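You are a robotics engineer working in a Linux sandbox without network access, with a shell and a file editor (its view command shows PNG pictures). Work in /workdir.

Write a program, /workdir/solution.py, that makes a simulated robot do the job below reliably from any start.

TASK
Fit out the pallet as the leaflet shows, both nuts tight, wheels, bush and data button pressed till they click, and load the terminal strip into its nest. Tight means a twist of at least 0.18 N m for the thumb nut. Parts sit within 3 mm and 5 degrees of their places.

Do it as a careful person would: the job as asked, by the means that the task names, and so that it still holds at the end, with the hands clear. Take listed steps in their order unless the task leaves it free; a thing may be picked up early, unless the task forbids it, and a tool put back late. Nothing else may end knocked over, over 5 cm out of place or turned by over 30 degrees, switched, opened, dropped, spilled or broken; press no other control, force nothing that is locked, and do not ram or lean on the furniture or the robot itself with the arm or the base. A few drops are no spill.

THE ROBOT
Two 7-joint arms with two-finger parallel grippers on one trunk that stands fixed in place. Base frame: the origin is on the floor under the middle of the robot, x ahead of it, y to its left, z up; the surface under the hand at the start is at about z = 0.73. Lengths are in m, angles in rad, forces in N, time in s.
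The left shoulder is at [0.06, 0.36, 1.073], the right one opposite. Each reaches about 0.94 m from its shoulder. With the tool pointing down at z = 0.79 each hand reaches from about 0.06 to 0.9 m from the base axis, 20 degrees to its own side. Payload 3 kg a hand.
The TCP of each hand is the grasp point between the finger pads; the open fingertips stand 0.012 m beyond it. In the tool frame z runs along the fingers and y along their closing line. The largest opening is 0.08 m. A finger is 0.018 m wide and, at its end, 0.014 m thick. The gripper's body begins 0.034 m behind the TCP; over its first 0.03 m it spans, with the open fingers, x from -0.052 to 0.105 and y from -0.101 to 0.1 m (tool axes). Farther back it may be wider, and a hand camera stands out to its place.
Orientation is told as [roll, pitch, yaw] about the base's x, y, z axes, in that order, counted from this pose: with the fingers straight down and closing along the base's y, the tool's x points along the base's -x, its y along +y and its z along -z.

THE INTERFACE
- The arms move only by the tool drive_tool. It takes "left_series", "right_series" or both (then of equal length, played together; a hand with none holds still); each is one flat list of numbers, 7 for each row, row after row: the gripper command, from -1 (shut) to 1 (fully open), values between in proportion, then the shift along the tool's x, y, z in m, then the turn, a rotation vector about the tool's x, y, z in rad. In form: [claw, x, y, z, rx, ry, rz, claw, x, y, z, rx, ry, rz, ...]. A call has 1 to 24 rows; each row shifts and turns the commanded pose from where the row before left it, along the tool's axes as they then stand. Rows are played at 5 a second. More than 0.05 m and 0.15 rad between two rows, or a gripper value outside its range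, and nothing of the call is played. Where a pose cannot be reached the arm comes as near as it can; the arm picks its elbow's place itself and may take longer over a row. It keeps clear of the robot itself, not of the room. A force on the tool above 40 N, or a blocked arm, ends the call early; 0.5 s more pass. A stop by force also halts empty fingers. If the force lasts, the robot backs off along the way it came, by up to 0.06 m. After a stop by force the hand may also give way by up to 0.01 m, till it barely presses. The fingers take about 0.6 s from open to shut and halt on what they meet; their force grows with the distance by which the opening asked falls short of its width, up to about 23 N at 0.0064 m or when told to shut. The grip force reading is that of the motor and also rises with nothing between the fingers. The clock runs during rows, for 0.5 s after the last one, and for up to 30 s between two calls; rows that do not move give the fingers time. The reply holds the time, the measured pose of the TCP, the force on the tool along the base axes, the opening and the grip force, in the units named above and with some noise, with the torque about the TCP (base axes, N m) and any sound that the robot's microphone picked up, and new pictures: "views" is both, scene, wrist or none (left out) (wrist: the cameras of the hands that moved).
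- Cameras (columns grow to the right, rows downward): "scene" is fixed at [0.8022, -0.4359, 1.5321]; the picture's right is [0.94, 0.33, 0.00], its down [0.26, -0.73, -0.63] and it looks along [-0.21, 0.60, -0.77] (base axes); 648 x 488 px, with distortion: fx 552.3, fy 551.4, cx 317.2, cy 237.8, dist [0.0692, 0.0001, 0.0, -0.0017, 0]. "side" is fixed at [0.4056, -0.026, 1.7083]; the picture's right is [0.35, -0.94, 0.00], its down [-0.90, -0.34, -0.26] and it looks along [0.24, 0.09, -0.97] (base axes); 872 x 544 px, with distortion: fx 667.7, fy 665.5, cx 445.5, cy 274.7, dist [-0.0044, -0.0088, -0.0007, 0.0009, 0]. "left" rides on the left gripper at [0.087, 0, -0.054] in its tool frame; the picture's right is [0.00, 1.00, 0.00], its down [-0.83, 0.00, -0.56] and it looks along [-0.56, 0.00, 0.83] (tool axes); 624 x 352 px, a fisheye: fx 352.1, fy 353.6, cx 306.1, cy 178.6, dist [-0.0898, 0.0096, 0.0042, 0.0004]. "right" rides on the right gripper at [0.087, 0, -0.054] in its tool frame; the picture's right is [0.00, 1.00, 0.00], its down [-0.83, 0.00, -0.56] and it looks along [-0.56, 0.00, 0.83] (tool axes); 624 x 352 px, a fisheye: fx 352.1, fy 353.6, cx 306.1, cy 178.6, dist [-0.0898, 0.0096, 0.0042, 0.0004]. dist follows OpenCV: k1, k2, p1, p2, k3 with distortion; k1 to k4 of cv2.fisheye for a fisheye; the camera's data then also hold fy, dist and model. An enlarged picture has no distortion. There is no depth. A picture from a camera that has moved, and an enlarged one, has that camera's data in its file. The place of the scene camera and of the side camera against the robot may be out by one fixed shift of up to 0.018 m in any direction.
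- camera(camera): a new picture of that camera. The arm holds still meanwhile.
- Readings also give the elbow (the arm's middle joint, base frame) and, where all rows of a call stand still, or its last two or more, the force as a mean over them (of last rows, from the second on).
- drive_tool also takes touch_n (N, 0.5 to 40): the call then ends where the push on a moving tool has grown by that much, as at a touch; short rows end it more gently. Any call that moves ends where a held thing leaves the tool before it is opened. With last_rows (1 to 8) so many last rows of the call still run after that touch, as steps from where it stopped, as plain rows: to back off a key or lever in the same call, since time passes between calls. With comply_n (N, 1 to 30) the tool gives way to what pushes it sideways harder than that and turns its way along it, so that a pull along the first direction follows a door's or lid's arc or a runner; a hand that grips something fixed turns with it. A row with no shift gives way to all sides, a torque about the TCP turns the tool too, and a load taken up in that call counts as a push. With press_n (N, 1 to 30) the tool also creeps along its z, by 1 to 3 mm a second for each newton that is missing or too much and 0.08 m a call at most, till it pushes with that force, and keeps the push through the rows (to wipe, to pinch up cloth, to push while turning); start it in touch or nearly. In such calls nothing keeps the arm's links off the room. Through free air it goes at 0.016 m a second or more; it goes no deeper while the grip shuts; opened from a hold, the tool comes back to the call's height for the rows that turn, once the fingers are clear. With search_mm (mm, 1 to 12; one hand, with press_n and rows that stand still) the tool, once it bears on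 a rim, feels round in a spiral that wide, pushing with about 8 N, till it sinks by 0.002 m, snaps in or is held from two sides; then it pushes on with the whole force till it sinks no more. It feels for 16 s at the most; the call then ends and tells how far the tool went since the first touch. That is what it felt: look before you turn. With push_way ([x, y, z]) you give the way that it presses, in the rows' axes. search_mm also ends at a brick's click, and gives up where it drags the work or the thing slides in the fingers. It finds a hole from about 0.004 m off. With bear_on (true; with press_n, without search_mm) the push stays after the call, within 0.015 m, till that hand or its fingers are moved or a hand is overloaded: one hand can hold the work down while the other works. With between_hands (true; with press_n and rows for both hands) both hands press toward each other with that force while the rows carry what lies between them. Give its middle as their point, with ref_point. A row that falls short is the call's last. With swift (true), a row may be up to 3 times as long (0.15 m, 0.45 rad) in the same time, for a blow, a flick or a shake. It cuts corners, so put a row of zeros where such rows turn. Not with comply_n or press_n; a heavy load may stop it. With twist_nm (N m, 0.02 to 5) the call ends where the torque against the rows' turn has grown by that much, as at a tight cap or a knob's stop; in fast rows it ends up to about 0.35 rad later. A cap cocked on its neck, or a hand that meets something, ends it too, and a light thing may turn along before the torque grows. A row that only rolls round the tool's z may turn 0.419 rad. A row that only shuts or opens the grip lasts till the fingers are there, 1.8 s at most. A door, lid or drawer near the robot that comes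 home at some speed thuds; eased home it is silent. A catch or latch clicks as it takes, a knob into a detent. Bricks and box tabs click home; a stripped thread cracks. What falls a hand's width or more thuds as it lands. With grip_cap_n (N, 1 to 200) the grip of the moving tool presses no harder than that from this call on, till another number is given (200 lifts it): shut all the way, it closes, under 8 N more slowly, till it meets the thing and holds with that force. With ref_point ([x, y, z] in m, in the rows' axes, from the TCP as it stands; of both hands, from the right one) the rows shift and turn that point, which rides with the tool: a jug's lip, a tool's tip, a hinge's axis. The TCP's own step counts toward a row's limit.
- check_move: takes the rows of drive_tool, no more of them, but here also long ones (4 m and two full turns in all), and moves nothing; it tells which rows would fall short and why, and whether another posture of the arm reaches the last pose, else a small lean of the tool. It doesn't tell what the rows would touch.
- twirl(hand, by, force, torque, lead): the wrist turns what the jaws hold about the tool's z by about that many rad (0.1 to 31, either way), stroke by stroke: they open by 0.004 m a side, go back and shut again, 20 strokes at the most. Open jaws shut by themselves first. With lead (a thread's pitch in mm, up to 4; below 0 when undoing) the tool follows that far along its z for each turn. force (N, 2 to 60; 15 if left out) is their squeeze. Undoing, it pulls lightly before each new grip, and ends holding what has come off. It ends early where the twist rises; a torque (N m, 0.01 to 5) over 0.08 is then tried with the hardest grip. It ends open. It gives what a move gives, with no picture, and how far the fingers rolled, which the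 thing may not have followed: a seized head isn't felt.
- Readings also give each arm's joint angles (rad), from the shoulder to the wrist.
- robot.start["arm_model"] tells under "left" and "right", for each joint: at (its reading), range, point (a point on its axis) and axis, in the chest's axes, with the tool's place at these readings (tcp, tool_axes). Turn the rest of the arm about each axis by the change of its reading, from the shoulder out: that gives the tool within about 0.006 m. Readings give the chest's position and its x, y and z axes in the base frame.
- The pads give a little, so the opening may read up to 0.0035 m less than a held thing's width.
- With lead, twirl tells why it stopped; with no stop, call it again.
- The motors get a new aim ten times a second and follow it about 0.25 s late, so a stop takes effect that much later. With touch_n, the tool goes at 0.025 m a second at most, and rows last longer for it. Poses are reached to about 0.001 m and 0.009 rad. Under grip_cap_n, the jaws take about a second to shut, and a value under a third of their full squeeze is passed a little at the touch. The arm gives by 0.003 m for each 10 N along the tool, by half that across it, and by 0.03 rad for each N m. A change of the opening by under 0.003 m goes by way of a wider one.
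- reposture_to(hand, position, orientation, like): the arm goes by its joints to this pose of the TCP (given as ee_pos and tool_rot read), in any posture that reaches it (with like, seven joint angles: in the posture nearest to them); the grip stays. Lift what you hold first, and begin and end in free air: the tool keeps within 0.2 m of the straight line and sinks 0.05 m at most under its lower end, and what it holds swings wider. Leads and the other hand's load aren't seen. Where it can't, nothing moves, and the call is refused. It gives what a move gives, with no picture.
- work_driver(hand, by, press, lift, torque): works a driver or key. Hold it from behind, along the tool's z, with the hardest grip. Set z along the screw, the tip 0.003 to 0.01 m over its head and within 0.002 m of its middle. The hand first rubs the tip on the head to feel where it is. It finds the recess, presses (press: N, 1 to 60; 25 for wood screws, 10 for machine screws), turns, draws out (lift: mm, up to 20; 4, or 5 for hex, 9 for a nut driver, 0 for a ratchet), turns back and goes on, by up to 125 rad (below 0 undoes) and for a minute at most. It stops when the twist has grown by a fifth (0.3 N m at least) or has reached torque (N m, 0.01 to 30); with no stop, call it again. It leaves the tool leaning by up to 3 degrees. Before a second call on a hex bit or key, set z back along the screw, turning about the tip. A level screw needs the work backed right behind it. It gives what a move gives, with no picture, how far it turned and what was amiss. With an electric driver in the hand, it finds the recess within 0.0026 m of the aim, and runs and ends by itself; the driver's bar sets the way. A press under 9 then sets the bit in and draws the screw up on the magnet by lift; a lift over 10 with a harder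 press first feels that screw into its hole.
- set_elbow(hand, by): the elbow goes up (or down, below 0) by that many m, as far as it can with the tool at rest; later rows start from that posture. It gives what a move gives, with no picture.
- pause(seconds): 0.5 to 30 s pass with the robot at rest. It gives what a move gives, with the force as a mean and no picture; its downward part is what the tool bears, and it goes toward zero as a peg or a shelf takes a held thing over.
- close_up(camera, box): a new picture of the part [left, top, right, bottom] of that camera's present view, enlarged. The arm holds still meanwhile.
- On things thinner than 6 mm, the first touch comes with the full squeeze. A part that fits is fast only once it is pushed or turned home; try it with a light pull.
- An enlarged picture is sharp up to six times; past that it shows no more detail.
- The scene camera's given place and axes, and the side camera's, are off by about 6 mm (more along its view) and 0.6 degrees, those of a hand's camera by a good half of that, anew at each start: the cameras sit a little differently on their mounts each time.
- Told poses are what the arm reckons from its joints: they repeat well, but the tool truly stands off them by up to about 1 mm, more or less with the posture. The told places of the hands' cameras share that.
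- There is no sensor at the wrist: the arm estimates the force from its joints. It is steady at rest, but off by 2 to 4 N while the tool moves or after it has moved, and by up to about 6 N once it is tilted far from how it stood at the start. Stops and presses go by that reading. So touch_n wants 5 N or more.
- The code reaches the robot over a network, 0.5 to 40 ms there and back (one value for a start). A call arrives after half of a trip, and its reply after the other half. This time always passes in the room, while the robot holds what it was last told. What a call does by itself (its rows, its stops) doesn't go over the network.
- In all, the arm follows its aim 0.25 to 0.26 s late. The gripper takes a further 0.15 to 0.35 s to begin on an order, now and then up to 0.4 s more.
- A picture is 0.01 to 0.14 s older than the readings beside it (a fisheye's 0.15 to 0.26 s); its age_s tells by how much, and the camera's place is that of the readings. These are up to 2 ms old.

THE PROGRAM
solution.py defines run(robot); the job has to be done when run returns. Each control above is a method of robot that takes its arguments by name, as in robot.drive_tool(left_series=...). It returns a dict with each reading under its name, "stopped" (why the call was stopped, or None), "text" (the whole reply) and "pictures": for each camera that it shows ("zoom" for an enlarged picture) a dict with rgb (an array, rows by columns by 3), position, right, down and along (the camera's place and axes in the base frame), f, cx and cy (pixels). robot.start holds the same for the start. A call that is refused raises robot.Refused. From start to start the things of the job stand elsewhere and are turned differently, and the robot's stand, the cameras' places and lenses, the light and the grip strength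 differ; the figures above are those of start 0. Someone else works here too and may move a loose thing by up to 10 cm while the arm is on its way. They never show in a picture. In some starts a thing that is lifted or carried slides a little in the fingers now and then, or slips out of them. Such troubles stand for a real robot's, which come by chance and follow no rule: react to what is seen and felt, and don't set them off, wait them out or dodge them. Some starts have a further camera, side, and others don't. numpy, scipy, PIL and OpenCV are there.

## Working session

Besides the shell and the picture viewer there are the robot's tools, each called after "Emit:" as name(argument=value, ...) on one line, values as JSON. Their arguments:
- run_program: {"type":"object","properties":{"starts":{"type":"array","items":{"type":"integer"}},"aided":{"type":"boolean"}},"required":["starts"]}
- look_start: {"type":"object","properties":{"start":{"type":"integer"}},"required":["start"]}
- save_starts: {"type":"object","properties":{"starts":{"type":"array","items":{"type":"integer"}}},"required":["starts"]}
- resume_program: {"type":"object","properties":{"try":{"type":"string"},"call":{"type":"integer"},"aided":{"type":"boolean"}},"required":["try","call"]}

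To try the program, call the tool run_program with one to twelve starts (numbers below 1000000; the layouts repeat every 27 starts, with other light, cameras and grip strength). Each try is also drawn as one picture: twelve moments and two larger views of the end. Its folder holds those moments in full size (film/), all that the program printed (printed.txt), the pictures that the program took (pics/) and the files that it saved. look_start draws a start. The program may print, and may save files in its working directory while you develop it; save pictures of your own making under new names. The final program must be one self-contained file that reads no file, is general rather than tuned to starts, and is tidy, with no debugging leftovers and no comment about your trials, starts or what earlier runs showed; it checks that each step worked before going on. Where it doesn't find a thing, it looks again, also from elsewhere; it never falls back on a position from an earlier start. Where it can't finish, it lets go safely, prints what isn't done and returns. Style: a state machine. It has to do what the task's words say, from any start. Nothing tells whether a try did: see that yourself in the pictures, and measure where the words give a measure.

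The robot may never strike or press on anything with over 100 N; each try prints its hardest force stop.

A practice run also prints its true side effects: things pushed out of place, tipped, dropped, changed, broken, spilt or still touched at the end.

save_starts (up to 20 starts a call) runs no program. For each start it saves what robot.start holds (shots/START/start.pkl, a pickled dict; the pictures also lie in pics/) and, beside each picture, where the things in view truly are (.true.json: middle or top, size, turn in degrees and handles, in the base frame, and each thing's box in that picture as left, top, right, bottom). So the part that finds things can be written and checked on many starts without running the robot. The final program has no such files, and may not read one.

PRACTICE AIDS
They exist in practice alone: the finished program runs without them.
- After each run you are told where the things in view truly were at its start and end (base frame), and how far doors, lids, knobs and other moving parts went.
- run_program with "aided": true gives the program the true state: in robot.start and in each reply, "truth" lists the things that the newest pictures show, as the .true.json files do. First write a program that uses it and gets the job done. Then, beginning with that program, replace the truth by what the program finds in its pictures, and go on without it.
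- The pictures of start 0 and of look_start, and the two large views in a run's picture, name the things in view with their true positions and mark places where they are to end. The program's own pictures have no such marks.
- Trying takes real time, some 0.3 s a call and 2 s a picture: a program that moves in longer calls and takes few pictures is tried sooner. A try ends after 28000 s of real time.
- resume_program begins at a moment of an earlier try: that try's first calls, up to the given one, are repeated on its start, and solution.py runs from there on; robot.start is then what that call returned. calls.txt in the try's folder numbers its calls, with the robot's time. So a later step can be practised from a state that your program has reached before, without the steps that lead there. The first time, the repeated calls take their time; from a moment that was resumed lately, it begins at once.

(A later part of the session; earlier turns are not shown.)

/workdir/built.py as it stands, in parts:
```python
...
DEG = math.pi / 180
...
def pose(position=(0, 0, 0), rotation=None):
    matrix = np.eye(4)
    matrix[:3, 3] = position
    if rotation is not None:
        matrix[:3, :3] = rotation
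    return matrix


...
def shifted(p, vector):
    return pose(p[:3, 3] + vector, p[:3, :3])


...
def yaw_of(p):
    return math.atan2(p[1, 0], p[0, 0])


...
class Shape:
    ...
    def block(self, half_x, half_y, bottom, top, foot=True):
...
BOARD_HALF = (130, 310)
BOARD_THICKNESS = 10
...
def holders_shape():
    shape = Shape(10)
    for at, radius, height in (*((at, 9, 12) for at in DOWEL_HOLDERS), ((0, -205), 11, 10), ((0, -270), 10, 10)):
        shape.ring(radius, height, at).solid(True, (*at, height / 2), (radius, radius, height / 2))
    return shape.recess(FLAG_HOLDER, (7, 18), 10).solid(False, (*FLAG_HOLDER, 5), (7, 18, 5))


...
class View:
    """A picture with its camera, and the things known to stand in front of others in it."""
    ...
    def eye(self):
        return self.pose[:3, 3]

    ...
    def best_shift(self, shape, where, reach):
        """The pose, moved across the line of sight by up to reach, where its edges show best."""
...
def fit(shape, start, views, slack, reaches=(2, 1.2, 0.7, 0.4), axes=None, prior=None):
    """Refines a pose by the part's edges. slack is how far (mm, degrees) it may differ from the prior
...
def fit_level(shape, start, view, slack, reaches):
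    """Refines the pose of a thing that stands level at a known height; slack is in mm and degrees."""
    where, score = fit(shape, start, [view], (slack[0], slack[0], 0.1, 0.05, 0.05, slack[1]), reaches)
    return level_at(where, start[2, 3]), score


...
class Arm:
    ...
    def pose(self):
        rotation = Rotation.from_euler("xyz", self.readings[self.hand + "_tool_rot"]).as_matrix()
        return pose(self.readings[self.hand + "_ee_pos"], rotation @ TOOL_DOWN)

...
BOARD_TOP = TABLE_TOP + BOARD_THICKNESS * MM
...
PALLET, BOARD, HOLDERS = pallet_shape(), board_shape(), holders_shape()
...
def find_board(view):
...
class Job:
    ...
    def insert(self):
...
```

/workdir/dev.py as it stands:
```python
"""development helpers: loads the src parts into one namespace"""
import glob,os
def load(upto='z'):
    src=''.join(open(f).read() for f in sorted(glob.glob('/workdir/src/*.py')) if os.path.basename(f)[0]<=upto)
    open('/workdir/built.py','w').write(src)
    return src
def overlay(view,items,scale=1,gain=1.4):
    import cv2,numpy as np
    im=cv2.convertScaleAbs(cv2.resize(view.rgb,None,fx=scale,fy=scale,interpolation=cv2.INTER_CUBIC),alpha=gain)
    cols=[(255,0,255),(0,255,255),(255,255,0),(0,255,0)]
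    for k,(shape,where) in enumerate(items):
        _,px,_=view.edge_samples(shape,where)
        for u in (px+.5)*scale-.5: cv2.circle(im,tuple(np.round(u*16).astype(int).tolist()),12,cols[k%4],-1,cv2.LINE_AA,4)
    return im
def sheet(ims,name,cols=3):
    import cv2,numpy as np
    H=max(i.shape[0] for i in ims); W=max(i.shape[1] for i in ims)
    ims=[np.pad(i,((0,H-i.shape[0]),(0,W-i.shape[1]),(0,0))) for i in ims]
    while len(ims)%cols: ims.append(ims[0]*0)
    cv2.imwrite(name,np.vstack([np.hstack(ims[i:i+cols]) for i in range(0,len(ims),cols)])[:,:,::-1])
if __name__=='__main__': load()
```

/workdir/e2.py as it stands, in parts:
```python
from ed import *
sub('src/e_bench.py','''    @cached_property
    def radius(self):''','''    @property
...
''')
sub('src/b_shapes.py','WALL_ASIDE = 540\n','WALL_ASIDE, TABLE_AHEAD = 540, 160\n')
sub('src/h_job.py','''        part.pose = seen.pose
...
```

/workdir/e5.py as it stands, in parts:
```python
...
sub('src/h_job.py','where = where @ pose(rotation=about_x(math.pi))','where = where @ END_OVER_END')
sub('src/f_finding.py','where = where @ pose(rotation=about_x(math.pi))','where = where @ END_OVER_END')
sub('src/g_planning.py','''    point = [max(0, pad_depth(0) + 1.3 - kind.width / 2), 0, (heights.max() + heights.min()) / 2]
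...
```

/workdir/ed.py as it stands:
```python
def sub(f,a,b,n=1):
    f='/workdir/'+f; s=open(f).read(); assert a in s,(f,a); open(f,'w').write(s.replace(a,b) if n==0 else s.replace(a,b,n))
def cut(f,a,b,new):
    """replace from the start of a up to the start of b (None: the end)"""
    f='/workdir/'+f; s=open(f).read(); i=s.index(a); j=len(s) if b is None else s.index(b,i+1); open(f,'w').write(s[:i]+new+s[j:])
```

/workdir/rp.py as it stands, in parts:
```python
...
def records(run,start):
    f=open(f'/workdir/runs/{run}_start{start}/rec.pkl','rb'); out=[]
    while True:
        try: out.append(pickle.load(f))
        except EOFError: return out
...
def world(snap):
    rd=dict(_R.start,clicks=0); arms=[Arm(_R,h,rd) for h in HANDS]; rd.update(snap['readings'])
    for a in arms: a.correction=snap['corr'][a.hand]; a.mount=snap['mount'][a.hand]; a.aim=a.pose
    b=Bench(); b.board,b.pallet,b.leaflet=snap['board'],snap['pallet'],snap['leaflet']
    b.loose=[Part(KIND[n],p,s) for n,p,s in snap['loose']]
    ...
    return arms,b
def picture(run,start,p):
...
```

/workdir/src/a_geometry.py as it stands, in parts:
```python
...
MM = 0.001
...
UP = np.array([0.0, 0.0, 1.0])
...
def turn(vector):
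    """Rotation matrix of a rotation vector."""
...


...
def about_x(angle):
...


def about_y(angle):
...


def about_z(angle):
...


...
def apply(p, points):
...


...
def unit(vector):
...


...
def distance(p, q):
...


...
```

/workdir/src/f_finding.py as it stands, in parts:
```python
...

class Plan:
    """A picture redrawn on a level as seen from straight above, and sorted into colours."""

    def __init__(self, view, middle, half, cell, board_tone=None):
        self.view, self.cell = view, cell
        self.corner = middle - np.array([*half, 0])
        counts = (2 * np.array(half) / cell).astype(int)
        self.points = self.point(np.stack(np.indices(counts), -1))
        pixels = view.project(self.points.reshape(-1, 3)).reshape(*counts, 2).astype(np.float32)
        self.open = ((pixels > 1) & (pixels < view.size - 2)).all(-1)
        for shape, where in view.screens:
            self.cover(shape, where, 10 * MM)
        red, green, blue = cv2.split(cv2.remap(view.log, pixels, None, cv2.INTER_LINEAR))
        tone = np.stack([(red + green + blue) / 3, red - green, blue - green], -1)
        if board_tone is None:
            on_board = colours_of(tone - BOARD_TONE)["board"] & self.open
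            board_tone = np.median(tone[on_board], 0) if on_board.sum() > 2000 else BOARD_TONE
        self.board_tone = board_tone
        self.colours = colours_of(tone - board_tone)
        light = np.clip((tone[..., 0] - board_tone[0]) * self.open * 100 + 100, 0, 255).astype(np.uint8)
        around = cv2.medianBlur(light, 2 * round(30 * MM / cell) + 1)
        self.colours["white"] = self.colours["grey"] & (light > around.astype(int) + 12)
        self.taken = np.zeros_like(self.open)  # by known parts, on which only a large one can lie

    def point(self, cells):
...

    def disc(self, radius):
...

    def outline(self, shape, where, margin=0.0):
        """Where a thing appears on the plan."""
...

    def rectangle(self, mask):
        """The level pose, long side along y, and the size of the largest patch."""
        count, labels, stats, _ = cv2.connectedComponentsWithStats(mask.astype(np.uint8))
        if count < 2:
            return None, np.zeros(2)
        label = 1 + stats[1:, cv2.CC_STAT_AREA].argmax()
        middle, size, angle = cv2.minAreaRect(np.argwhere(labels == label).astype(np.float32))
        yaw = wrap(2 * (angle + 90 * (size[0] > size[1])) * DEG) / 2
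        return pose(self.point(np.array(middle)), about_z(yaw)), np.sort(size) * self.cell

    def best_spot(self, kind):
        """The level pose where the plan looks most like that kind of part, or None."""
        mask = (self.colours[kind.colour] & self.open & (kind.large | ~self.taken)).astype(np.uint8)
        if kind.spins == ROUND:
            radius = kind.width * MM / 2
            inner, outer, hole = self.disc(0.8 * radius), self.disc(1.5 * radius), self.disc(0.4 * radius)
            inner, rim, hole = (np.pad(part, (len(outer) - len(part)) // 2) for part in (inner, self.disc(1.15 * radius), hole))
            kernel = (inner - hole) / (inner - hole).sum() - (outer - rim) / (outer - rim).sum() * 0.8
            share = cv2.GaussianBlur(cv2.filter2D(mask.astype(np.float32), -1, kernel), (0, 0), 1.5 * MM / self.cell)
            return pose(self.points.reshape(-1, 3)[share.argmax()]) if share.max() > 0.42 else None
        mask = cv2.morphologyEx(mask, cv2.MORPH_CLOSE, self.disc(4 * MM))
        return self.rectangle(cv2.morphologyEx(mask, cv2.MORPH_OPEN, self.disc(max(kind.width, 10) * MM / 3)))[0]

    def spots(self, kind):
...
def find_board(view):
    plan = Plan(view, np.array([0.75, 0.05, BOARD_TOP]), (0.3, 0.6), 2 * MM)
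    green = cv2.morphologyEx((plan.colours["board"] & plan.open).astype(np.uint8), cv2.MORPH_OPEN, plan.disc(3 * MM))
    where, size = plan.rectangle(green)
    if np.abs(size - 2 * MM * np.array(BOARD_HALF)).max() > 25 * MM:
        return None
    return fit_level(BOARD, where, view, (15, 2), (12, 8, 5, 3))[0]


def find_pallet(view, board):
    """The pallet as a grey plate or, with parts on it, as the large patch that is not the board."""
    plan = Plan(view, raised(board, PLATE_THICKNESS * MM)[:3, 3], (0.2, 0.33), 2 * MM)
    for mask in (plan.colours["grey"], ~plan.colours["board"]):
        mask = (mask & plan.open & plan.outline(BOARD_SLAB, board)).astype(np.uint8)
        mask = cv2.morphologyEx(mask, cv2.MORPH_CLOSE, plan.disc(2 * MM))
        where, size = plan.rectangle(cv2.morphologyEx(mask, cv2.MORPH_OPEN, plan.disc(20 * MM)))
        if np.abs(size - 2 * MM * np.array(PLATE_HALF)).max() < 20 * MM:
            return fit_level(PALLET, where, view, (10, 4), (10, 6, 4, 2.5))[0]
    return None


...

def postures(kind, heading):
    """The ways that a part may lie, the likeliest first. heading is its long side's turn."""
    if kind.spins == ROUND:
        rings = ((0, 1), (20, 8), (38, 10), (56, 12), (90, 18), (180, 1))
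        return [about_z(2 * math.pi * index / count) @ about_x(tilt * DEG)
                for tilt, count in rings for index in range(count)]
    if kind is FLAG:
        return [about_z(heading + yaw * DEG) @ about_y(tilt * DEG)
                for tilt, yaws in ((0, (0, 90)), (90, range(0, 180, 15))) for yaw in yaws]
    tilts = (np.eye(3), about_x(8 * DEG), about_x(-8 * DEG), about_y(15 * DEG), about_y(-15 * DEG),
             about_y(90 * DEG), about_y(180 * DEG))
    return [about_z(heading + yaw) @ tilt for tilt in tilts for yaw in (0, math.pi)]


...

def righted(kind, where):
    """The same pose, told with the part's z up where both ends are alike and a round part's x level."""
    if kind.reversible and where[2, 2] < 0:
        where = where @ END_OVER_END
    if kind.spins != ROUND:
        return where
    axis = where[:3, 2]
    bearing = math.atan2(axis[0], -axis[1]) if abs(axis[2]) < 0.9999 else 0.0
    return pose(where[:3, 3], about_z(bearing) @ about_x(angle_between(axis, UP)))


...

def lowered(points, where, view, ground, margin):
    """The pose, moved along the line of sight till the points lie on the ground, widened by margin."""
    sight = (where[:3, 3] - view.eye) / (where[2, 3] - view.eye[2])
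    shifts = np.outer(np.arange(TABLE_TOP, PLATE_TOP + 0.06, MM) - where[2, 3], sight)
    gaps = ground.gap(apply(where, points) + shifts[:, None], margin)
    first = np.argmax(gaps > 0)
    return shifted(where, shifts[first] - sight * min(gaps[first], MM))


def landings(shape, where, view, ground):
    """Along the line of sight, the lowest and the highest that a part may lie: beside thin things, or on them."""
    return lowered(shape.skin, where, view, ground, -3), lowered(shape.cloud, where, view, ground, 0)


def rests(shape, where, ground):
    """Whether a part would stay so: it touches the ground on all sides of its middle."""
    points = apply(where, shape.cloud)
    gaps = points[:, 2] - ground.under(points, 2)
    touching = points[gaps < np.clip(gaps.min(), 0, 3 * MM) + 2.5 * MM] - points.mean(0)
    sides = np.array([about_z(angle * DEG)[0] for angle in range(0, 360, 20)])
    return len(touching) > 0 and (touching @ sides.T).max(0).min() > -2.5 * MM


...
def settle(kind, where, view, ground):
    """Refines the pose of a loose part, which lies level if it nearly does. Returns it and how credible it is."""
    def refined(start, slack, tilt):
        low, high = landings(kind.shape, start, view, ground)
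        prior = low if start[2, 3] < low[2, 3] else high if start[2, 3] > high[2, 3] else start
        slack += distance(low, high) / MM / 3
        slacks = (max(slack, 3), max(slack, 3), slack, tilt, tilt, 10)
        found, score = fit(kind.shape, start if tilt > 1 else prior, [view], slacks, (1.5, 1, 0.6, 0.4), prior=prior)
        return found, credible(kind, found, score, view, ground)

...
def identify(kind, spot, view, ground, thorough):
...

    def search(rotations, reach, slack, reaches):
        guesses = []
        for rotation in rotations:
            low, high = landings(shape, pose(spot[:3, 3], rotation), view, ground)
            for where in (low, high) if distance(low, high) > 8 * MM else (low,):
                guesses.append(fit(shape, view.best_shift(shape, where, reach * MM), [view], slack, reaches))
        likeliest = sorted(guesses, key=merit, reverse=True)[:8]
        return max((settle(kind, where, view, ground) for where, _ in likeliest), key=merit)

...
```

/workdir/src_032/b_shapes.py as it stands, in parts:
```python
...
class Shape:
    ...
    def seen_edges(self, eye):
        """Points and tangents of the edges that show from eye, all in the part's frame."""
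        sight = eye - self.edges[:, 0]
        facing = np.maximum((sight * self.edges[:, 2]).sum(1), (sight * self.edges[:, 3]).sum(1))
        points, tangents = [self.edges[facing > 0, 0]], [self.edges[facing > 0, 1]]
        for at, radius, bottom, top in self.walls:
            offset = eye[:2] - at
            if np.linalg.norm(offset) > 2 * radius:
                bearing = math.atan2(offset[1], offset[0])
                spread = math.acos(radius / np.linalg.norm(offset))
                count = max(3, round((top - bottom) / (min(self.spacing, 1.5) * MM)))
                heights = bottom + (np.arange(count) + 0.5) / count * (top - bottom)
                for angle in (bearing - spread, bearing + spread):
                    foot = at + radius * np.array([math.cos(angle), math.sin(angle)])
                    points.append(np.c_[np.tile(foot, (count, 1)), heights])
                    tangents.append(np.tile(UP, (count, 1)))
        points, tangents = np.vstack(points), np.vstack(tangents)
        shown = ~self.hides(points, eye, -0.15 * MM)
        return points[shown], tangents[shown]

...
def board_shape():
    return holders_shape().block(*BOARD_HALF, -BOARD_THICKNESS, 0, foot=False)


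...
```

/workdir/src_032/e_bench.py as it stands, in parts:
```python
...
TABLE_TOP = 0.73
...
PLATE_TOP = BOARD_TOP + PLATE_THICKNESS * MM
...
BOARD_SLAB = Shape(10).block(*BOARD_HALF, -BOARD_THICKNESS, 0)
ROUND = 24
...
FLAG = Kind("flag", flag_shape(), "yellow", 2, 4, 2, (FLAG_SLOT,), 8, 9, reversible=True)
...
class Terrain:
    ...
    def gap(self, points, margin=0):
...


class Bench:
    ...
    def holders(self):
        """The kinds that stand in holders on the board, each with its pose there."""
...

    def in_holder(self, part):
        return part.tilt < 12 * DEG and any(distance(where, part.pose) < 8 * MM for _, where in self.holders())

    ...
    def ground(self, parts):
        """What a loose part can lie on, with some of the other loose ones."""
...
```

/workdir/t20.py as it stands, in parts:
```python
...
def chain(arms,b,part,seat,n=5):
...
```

View /workdir/v/m.png

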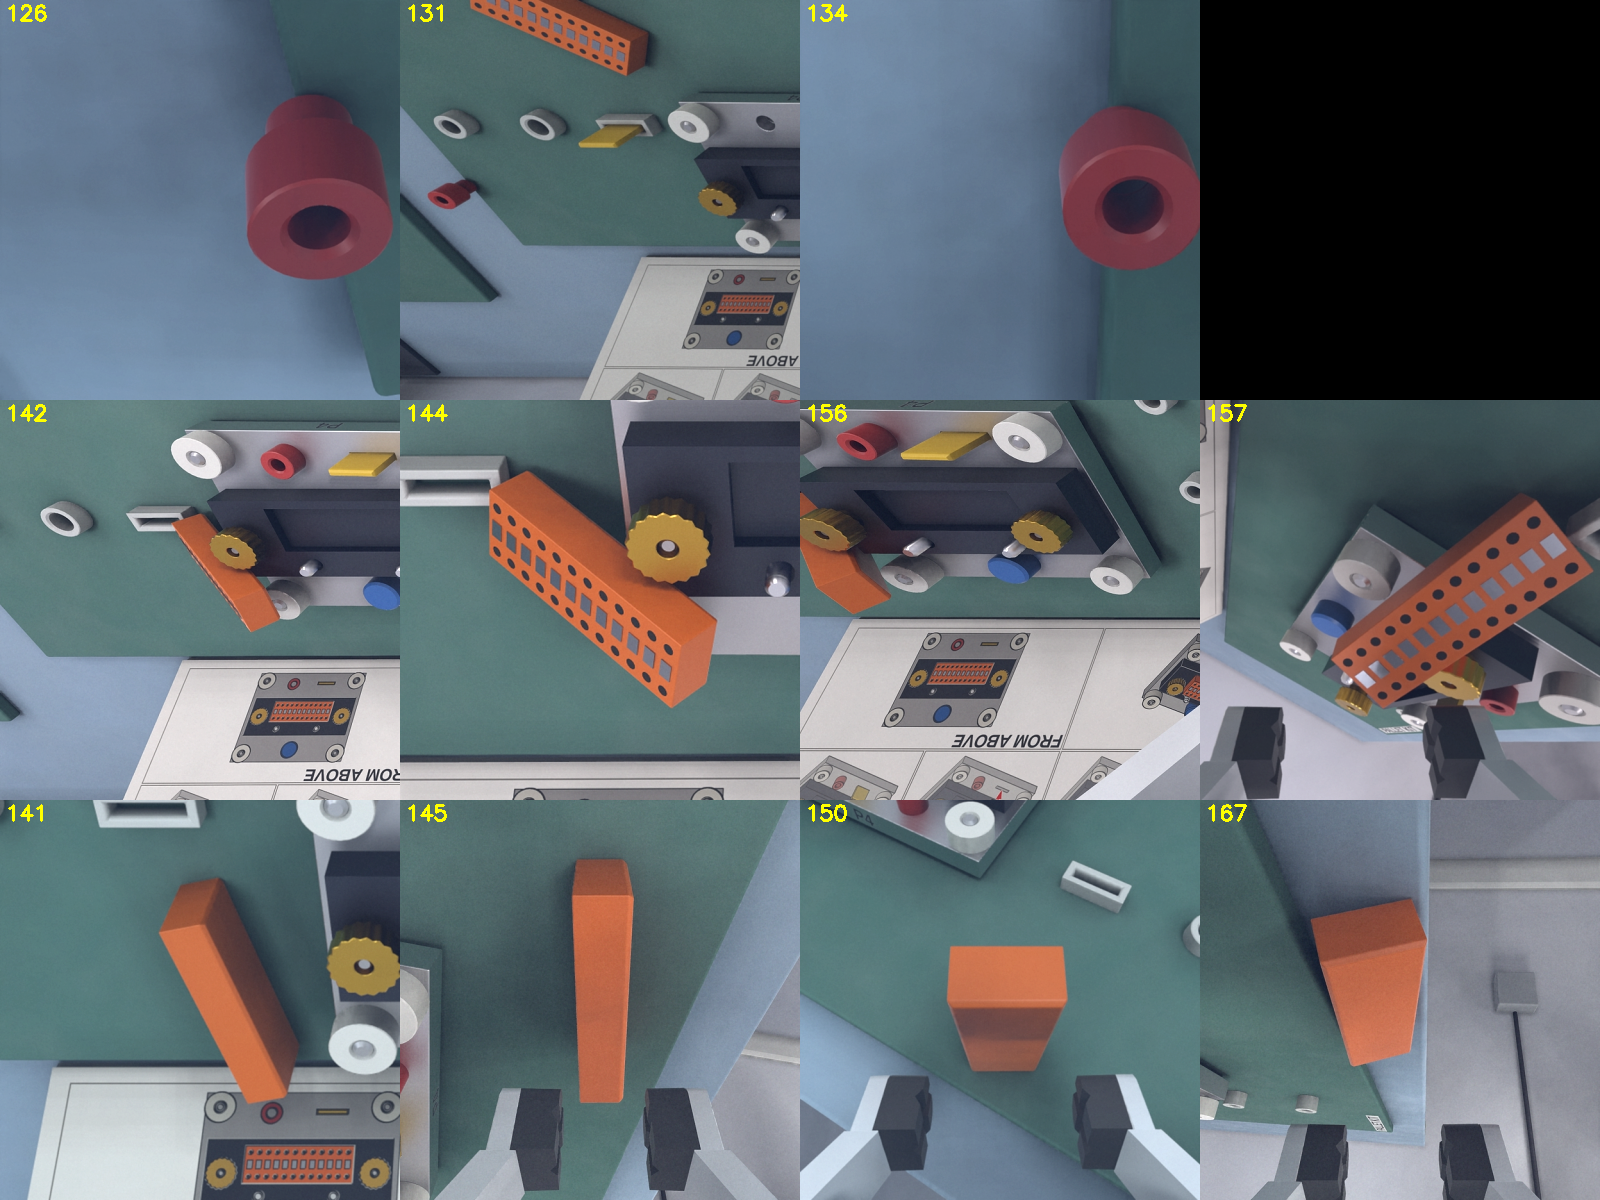

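```bash
cd /workdir && cat > t25.py <<'E'
from rp import *
B2=holders_shape().block(*BOARD_HALF,-BOARD_THICKNESS,0)
res={0:[],1:[]}
for d in sorted(glob.glob('runs/034_start*')+glob.glob('runs/032_start*')+glob.glob('runs/031_start*')):
    run,start=d.split('/')[1].split('_start')
    R=records(run,start)
    if not R: continue
    snap=R[0][1]; arms,b=world(snap); true=np.array([round(b.board[0,3]/.05)*.05,round((b.board[1,3]-.01)/.05)*.05+.01,BOARD_TOP])
    fs=[f for f in sorted(glob.glob(d+'/pics/*.png')) if '/000_' not in f]
    ov=[i+1 for i,f in enumerate(fs) if 'zoom' not in f][:4]
    def V(p,corr=True):
        pic=picture(run,start,p); h='left' if 'left' in fs[p-1] else 'right'
        return View(pic,snap['corr'][h] if corr else None)
    for k,sh in enumerate((BOARD,B2)):
        BOARD_=BOARD; globals()['BOARD']=sh; w=find_board(V(ov[0],False)); globals()['BOARD']=BOARD_
        if w is None: print('none',d); continue
        for p in ov[1:]: w=fit_level(sh,w,V(p),(5,.5),(8,5,3,2))[0]
        res[k].append(np.r_[(w[:2,3]-true[:2])*1e3,yaw_of(w)/DEG])
for k in res: a=np.array(res[k]); print(k,len(a),a.mean(0),a.std(0),np.abs(a).max(0))
E
OMP_NUM_THREADS=1 python t25.py; python - <<'E'
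import sys; sys.path.insert(0,'/workdir')
from rp import *
for name,snap,args,res in records('034','309'):
    if snap['call']>545:
        t=[x for x in snap['truth'] if 'strip' in str(x.get('name',x))]
        if t and name in('look_again','identify'): print(snap['call'],snap['pics'],name,{k:v for k,v in t[0].items() if k in('middle','turn','size','tilt')})
E
```

```text
0 36 [-2.7 -0.5  0.1] [1.5 0.9 0.2] [7.3 2.1 0.6]
1 36 [-2.  -0.5  0.1] [1.5 0.8 0.2] [7.  2.  0.7]
558 149 identify {'size': [0.088, 0.03, 0.017], 'tilt': 90}
557 148 look_again {'size': [0.088, 0.03, 0.017], 'tilt': 90}
569 150 identify {'size': [0.088, 0.03, 0.017], 'tilt': 90}
568 149 look_again {'size': [0.088, 0.03, 0.017], 'tilt': 90}
582 153 identify {'size': [0.088, 0.03, 0.017], 'tilt': 90}
586 155 identify {'size': [0.088, 0.03, 0.017], 'tilt': 90}
591 157 identify {'size': [0.088, 0.03, 0.017], 'tilt': 90}
597 157 look_again {'size': [0.088, 0.03, 0.017], 'tilt': 90}
600 159 identify {'size': [0.088, 0.03, 0.017], 'tilt': 160}
599 158 look_again {'size': [0.088, 0.03, 0.017], 'tilt': 160}
611 162 identify {'size': [0.088, 0.03, 0.017], 'tilt': 160}
615 164 identify {'size': [0.088, 0.03, 0.017], 'tilt': 160}
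622 166 identify {'size': [0.088, 0.03, 0.017], 'tilt': 160}
630 167 identify {'size': [0.088, 0.03, 0.017], 'tilt': 160}
629 166 look_again {'size': [0.088, 0.03, 0.017], 'tilt': 160}
641 170 identify {'size': [0.088, 0.03, 0.017], 'tilt': 160}
645 172 identify {'size': [0.088, 0.03, 0.017], 'tilt': 160}
650 174 identify {'size': [0.088, 0.03, 0.017], 'tilt': 160}
656 175 identify {'size': [0.088, 0.03, 0.017], 'tilt': 160}
655 174 look_again {'size': [0.088, 0.03, 0.017], 'tilt': 160}
661 176 identify {'size': [0.088, 0.03, 0.017], 'tilt': 160}
660 175 look_again {'size': [0.088, 0.03, 0.017], 'tilt': 160}
```

```bash
cd /workdir && python - <<'E'
from rp import *
last=None
for name,snap,args,res in records('034','309'):
    if snap['call']>495:
        t=[x for x in snap['truth'] if 'strip' in str(x.get('name',x))]
        if t and str(t[0])!=last and name in('look_again','identify'):
            s={k:v for k,v in t[0].items() if k not in('name','size','box','boxes')}
            if str(s)!=last: print(snap['call'],snap['pics'],s); last=str(s)
E
cat > t26.py <<'E'
from rp import *
import dev
run,start='034','317'
snap=records(run,start)[0][1]; fs=[f for f in sorted(glob.glob(f'runs/{run}_start{start}/pics/*.png')) if '/000_' not in f]
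ov=[i+1 for i,f in enumerate(fs) if 'zoom' not in f][:4]; ims=[]
B2=holders_shape().block(*BOARD_HALF,-BOARD_THICKNESS,0)
for p in ov[1:3]:
    v=View(picture(run,start,p),snap['corr']['left' if 'left' in fs[p-1] else 'right'])
    ims.append(cv2.resize(dev.overlay(v,[(B2,pose((.75,.01,.74)))]),None,fx=1.5,fy=1.5))
dev.sheet(ims,'v/m.png',1)
E
python t26.py
```

```text
504 139 {'centre': [0.78, -0.109, 0.755], 'yaw': 13.0, 'tilt': 90, 'foot_top_z': [0.74, 0.77]}
530 145 {'centre': [0.613, -0.072, 0.755], 'yaw': 103.0, 'tilt': 90, 'foot_top_z': [0.74, 0.77]}
558 149 {'centre': [0.594, -0.131, 0.784], 'yaw': 38.0, 'tilt': 90, 'foot_top_z': [0.74, 0.828]}
600 159 {'centre': [0.55, -0.04, 0.743], 'yaw': -95.0, 'tilt': 160, 'foot_top_z': [0.73, 0.756]}
```

View /workdir/v/m.png

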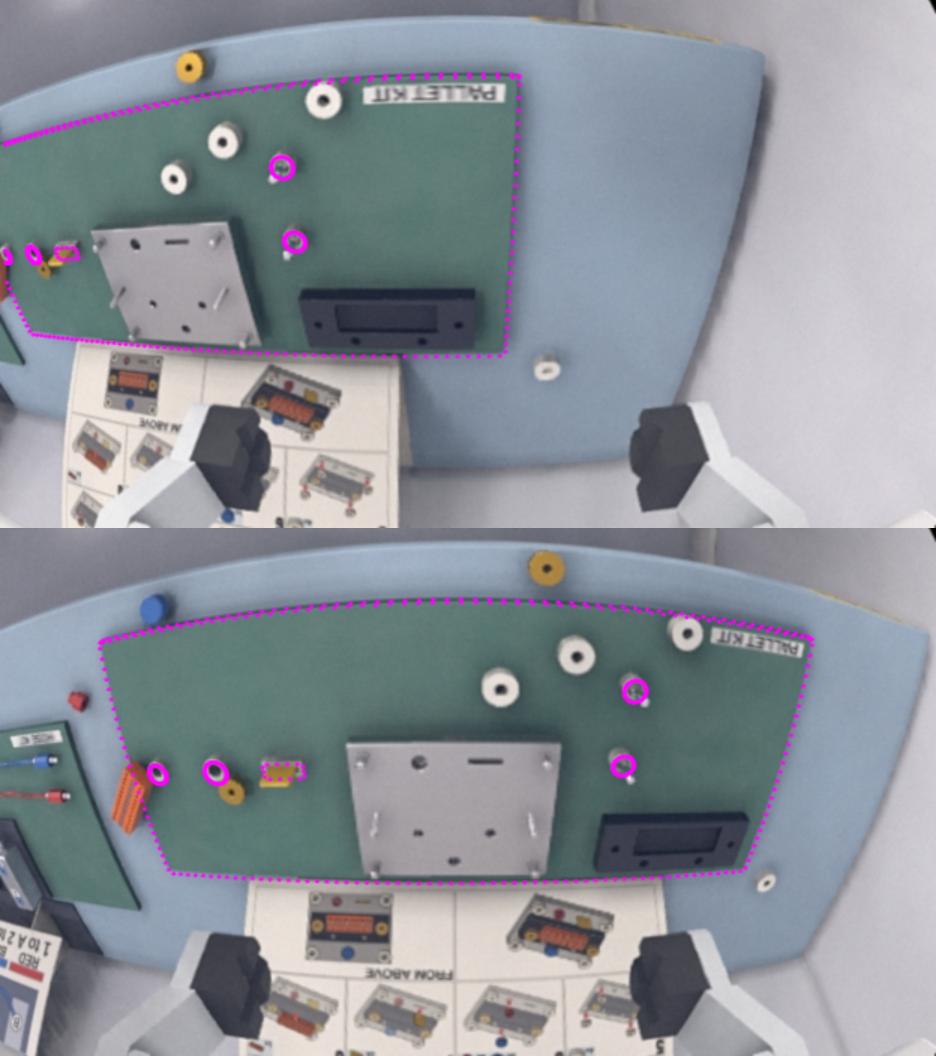

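```bash
cd /workdir && cat > t26.py <<'E'
from rp import *
B2=holders_shape().block(*BOARD_HALF,-BOARD_THICKNESS,0)
for run,start in (('034','317'),('032','204'),('034','304')):
  snap=records(run,start)[0][1]; fs=[f for f in sorted(glob.glob(f'runs/{run}_start{start}/pics/*.png')) if '/000_' not in f]
  ov=[i+1 for i,f in enumerate(fs) if 'zoom' not in f][:4]; b=snap['board']; true=pose((round(b[0,3]/.05)*.05,round((b[1,3]-.01)/.05)*.05+.01,BOARD_TOP))
  for p in ov[1:]:
    v=View(picture(run,start,p),snap['corr']['left' if 'left' in fs[p-1] else 'right'])
    out=[]
    for sh in (B2,HOLDERS):
      for st in (true,shifted(true,[-.006,0,0])):
        w,s=fit_level(sh,st,v,(5,.5),(8,5,3,2)); out.append(f"{(w-true)[:2,3]*1e3} {s:.2f}")
    print(start,p,fs[p-1][-9:],*out)
E
python t26.py
```

```text
317 8 _left.png [-2.2  0. ] 0.67 [-2.2  0. ] 0.67 [-2.3 -0.2] 0.75 [-2.3 -0.2] 0.75
317 19 _left.png [-1.9 -1. ] 0.68 [-2. -1.] 0.68 [-2.  -0.8] 0.79 [-2.3 -0.9] 0.83
317 24 right.png [-7.   0.3] 0.57 [-7.1  0.3] 0.57 [-4.1  0.2] 0.63 [-7.   0.1] 0.66
204 8 _left.png [-0.6  0.5] 0.66 [-0.7  0.5] 0.66 [-0.6  0.4] 0.77 [-0.6  0.4] 0.77
204 20 _left.png [-1.2 -0.1] 0.54 [-1.5 -0.2] 0.53 [-0.8  0.3] 0.73 [-1.2 -0. ] 0.76
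204 24 right.png [-3.   0.4] 0.67 [-3.2  0.4] 0.63 [-2.6  0.3] 0.79 [-2.7  0.3] 0.79
304 8 _left.png [-3.1  0. ] 0.57 [-3.2  0. ] 0.59 [-2.9 -0.2] 0.75 [-2.9 -0.2] 0.75
304 21 _left.png [-2.5 -0.4] 0.57 [-2.6 -0.4] 0.56 [-2.  -0.1] 0.77 [-2.5 -0.4] 0.80
304 23 right.png [-2.1 -0.5] 0.73 [-2.2 -0.5] 0.71 [-1.6 -0.6] 0.85 [-1.7 -0.6] 0.86
```

```bash
cd /workdir && cp -r src src_034 && cat t17.py t18.py && python - <<'E'
from ed import *
sub('src/b_shapes.py',"return holders_shape().block(*BOARD_HALF, -BOARD_THICKNESS, 0, foot=False)","return holders_shape().block(*BOARD_HALF, -BOARD_THICKNESS, 0)")
sub('src/b_shapes.py','''        sight = eye - self.edges[:, 0]
        facing = np.maximum((sight * self.edges[:, 2]).sum(1), (sight * self.edges[:, 3]).sum(1))
''','''        sight, markings = unit(eye - self.edges[:, 0]), (self.edges[:, 2] == self.edges[:, 3]).all(1)
        facing = np.maximum((sight * self.edges[:, 2]).sum(1), (sight * self.edges[:, 3]).sum(1)) - 0.25 * markings
''')
sub('src/e_bench.py',"distance(where, part.pose) < 8 * MM for _, where in self.holders()","distance(where, part.pose) < 11 * MM for _, where in self.holders()")
F='src/f_finding.py'
sub(F,'''        self.open = ((pixels > 1) & (pixels < view.size - 2)).all(-1)
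''','''        self.shown = ((pixels > 1) & (pixels < view.size - 2)).all(-1)
        self.open = self.shown.copy()
''')
cut(F,'    def rectangle(self, mask):','        middle, size, angle =','''    def smoothed(self, mask, gaps, specks):
        """The mask without gaps and specks of those radii."""
        mask = cv2.morphologyEx(mask.astype(np.uint8), cv2.MORPH_CLOSE, self.disc(gaps))
        return cv2.morphologyEx(mask, cv2.MORPH_OPEN, self.disc(specks))

    def rectangle(self, mask):
        """The level pose, long side along y, and the size of the largest patch."""
        cells = largest_patch(mask)
        if not len(cells):
            return None, np.zeros(2)
''')
sub(F,"cv2.minAreaRect(np.argwhere(labels == label).astype(np.float32))","cv2.minAreaRect(cells.astype(np.float32))")
sub(F,'''class Plan:
''','''def largest_patch(mask):
    """Its cells."""
    count, labels, stats, _ = cv2.connectedComponentsWithStats(mask)
    return np.argwhere(labels == 1 + (stats[1:, cv2.CC_STAT_AREA].argmax() if count > 1 else 0))


class Plan:
''')
sub(F,'''        mask = cv2.morphologyEx(mask, cv2.MORPH_CLOSE, self.disc(4 * MM))
        return self.rectangle(cv2.morphologyEx(mask, cv2.MORPH_OPEN, self.disc(max(kind.width, 10) * MM / 3)))[0]
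''','''        return self.rectangle(self.smoothed(mask, 4 * MM, max(kind.width, 10) * MM / 3))[0]
''')
sub(F,'''    green = cv2.morphologyEx((plan.colours["board"] & plan.open).astype(np.uint8), cv2.MORPH_OPEN, plan.disc(3 * MM))
    where, size = plan.rectangle(green)
''','''    where, size = plan.rectangle(plan.smoothed(plan.colours["board"] & plan.open, 0, 3 * MM))
''')
sub(F,'''        mask = (mask & plan.open & plan.outline(BOARD_SLAB, board)).astype(np.uint8)
        mask = cv2.morphologyEx(mask, cv2.MORPH_CLOSE, plan.disc(2 * MM))
        where, size = plan.rectangle(cv2.morphologyEx(mask, cv2.MORPH_OPEN, plan.disc(20 * MM)))
''','''        where, size = plan.rectangle(plan.smoothed(mask & plan.open & plan.outline(BOARD_SLAB, board), 2 * MM, 20 * MM))
''')
cut(F,'def postures(kind, heading):','def righted','''def tilted(rings):
    """Rotations that tilt the z axis by each (degrees, count) in so many directions."""
    return [about_z(2 * math.pi * index / count) @ about_x(tilt * DEG) for tilt, count in rings for index in range(count)]


def postures(kind, heading):
    """The ways that a part commonly lies. heading is its long side's turn."""
    if kind.spins == ROUND:
        return tilted(((0, 1), (20, 8), (38, 10), (56, 12), (90, 18), (180, 1)))
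    if kind is FLAG:
        return [about_z(heading + yaw * DEG) @ about_y(tilt * DEG)
                for tilt, yaws in ((0, (0, 90)), (90, range(0, 180, 15))) for yaw in yaws]
    tilts = (np.eye(3), about_x(8 * DEG), about_x(-8 * DEG), about_y(15 * DEG), about_y(-15 * DEG),
             about_y(90 * DEG), about_y(180 * DEG))
    return [about_z(heading + yaw) @ tilt for tilt in tilts for yaw in (0, math.pi)]


ODD_TILTS = ((72, 16), (108, 16), (125, 12), (142, 10), (160, 8))
BLOCK_FLIPS = (np.eye(3), about_y(math.pi), about_z(math.pi), about_x(math.pi))


def outlined(kind, spot, view):
    """Poses in which a block would fill the patch of its colour near the spot; some of it may be hidden."""
    def placings(rotations):
        wanted = normals @ view.eye - np.abs(normals @ rotations) @ half
        weights = np.ones_like(wanted)
        for _ in range(5):
            weighted = normals.T * weights[:, None]
            middles = np.linalg.solve(weighted @ normals + 0.01 * np.eye(3), weighted @ wanted[..., None] + 0.01 * spot[:3, 3:])[..., 0]
            excess = (middles @ normals.T - wanted) / MM
            stress = np.where(excess > 0, 1, 3)
            weights = stress / (1 + (excess / 2) ** 2)
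        return middles, (stress * np.log1p((excess / 2) ** 2)).sum(1)

    plan = Plan(view, spot[:3, 3], (1.4 * kind.radius + 0.02,) * 2, 0.6 * MM)
    patch = plan.point(largest_patch(plan.smoothed(plan.colours[kind.colour] & plan.shown, 2 * MM, kind.width * MM / 10)))
    if not len(patch):
        return
    outward = np.array([about_z(angle * DEG)[:, 0] for angle in range(0, 360, 10)])
    normals = unit(np.cross(patch[(patch @ outward.T).argmax(0)] - view.eye, np.cross(UP, outward)))
    (_, middle, half), chance = kind.shape.solids[0], np.random.default_rng(0)
    rotations = Rotation.from_quat(chance.normal(size=(6000, 4))).as_matrix()
    costs = placings(rotations)[1]
    for _ in range(8):
        rough = rotations[costs.argmin()]
        costs[np.abs(np.einsum("nij,ij->nj", rotations, rough)).min(1) > math.cos(20 * DEG)] = np.inf
        near = Rotation.from_rotvec(chance.normal(0, 4 * DEG, (400, 3))).as_matrix() @ rough
        middles, fine = placings(near)
        for flip in BLOCK_FLIPS[:4 // kind.spins]:
            yield pose(middles[fine.argmin()], near[fine.argmin()] @ flip) @ pose(-middle)


''')
cut(F,'def lowered(','def rests','''def lowered(points, where, view, ground, margin):
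    """The poses along the line of sight at which the points lie on the ground, widened by margin."""
    sight = (where[:3, 3] - view.eye) / (where[2, 3] - view.eye[2])
    shifts = np.outer(np.arange(TABLE_TOP, PLATE_TOP + 0.08, MM) - where[2, 3], sight)
    gaps = ground.gap(apply(where, points) + shifts[:, None], margin)
    firsts = np.flatnonzero(np.diff(gaps > 0, prepend=False) & (gaps > 0))
    return [shifted(where, shifts[first] - sight * min(gaps[first], MM)) for first in firsts] or [where]


def landings(shape, where, view, ground):
    """Where a part may lie along the line of sight: beside thin things, and on them."""
    return lowered(shape.skin, where, view, ground, -3), lowered(shape.cloud, where, view, ground, 0)


''')
sub(F,"        low, high = landings(kind.shape, start, view, ground)\n","        low, high = (min(each, key=lambda landing: distance(landing, start)) for each in landings(kind.shape, start, view, ground))\n")
cut(F,'    def search(rotations, reach, slack, reaches):',None,'''    def landed(rotations, reach):
        for rotation in rotations:
            tried = []
            for where in itertools.chain(*landings(shape, pose(spot[:3, 3], rotation), view, ground)):
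                if all(distance(where, other) > 8 * MM for other in tried):
                    tried.append(where)
                    yield view.best_shift(shape, where, reach * MM)

    def best_from(starts, slack, reaches):
        likeliest = sorted((fit(shape, start, [view], slack, reaches) for start in starts), key=merit, reverse=True)[:8]
        return max((settle(kind, where, view, ground) for where, _ in likeliest), key=merit, default=(spot, 0))

    shape, large = kind.shape, kind.large
    plain = best_from(landed(postures(kind, yaw_of(spot)), 12 if large else 9), (4, 4, 4, 8, 8, 8),
                      (3, 2, 1, 0.6) if large else (1.5, 1, 0.6))
    if plain[1] > 0.75 or not (thorough or large):
        return plain
    if kind.spins == ROUND:
        odd = best_from(landed(tilted(ODD_TILTS), 16), (6, 6, 4, 10, 10, 10), (2, 1.5, 1, 0.6))
    else:
        odd = best_from(outlined(kind, spot, view), (10, 10, 10, 10, 10, 10), (4, 2.5, 1.5, 1, 0.6))
    return odd if odd[1] > max(0.6, plain[1] + 0.1) else plain
''')
E
grep -n "def pose\|def unit\|def about_" -A3 src/a_geometry.py | head -40; sed -n '/^def flag_shape/,/^def /p' src/b_shapes.py
```

```text
"""re-runs identify on recorded close-ups, and compares with the old result (and the truth where aided)"""
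from rp import *
from multiprocessing import Pool
def truth_near(snap,kind,p):
    T=[np.array(t.get('middle') or t.get('centre')) for t in snap['truth'] if kind.name.split()[-1] in t['name']]
    H=np.vstack(kind.shape.hulls()); c=apply(p,(H.max(0)+H.min(0))/2)
    return min([np.linalg.norm(t-c)*1e3 for t in T],default=-1)
def one(job):
    run,s,only=job; out=[]; R=records(run,s); seen=set()
    for i,(name,snap,args,res) in enumerate(R):
        if name!='identify' or (i+1<len(R) and R[i+1][0]=='look_again'): continue
        kind=KIND[args[0][1]]; spot=args[1][1]; old,os=res[1][0][1],res[1][1][1]
        if only and kind.name.split()[-1] not in only: continue
        arms,b=world(snap); v=view_at(run,s,snap['pics'],arms,b.fixed_things())
        eye=apply(inverse(b.board),v.eye); thorough=eye[2]<.33
        key=(kind.name,*np.round(spot[:2,3]*50),*np.round(eye*20))
        if key in seen or spot[1,3]<b.board[1,3]-.395 or (kind.colour in PALE and spot[0,3]<b.board[0,3]-.16): continue
        seen.add(key); known=[p for p in b.loose if p.score>.8 and distance(p.pose,old)>.02]
        t=time.time(); w,sc=identify(kind,spot,v,b.ground(known),thorough); t=time.time()-t
        out.append((run,s,snap['pics'],kind.name,thorough,os,sc,truth_near(snap,kind,old),truth_near(snap,kind,w),old,w,t))
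    return out
if __name__=='__main__':
    cv2.setNumThreads(1)
    starts=[int(d.split('start')[1]) for d in glob.glob(f'runs/{sys.argv[1]}_start*')]
    with Pool(2) as p: O=sum(p.map(one,[(sys.argv[1],s,sys.argv[2:]) for s in starts],1),[])
    pickle.dump(O,open('id.pkl','wb'))
from rp import *
O=pickle.load(open('id.pkl','rb')); print(len(O),'time',sum(o[-1] for o in O))
for tag,si,ei in (('old',5,7),('new',6,8)):
    acc=[o for o in O if o[si]>=(.7 if o[3]=='dowel' and tag=='new' else .55)]
    print(tag,'accepted',len(acc),'within 4mm',sum(0<=o[ei]<4 for o in acc),'4-10',sum(4<=o[ei]<10 for o in acc),'wrong',sum(o[ei]>=10 for o in acc),'sure&right',sum(o[si]>.8 and o[ei]<4 for o in acc))
for o in O:
    a0=o[5]>=.55; a1=o[6]>=(.7 if o[3]=='dowel' else .55)
    if (a1 and o[8]>=4) or (a0 and o[7]<4 and (not a1 or o[6]<o[5]-.12)) or (a1 and not (a0 and o[7]<4)):
        print(o[1],f'p{o[2]}',o[3][-6:],'T' if o[4] else '',f'old {o[5]:.2f} e{o[7]:.0f} t{angle_between(o[9][:3,2],UP)/DEG:.0f} | new {o[6]:.2f} e{o[8]:.0f}',P(o[10]),f'{o[-1]:.0f}s')
31:def about_x(angle):
32-    return turn([angle, 0, 0])
33-
34-
35:def about_y(angle):
36-    return turn([0, angle, 0])
37-
38-
39:def about_z(angle):
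40-    return turn([0, 0, angle])
41-
42-
43:def pose(position=(0, 0, 0), rotation=None):
44-    matrix = np.eye(4)
45-    matrix[:3, 3] = position
46-    if rotation is not None:
--
67:def unit(vector):
68-    return vector / (np.linalg.norm(vector, axis=-1, keepdims=True) + 1e-12)
69-
70-
def flag_shape():
    return Shape(1).block(2, 13, -15.8, 15.8).recess((0, 0), (0.8, 11.8), 17).solid(False, (0, 0, 0), (0.8, 11.8, 17))


# Places on the kit's board in mm, from the middle of its top.
BOARD_HALF = (130, 310)
BOARD_THICKNESS = 10
DOWEL_HOLDERS = ((-70, 135), (-5, 135))
FLAG_HOLDER = (0, -140)
WALL_ASIDE, TABLE_AHEAD = 540, 160
LEAFLET_HALF_WIDTH, LEAFLET_HEIGHT, LEAFLET_DEPTH = 210, 265, 153


def holders_shape():
```

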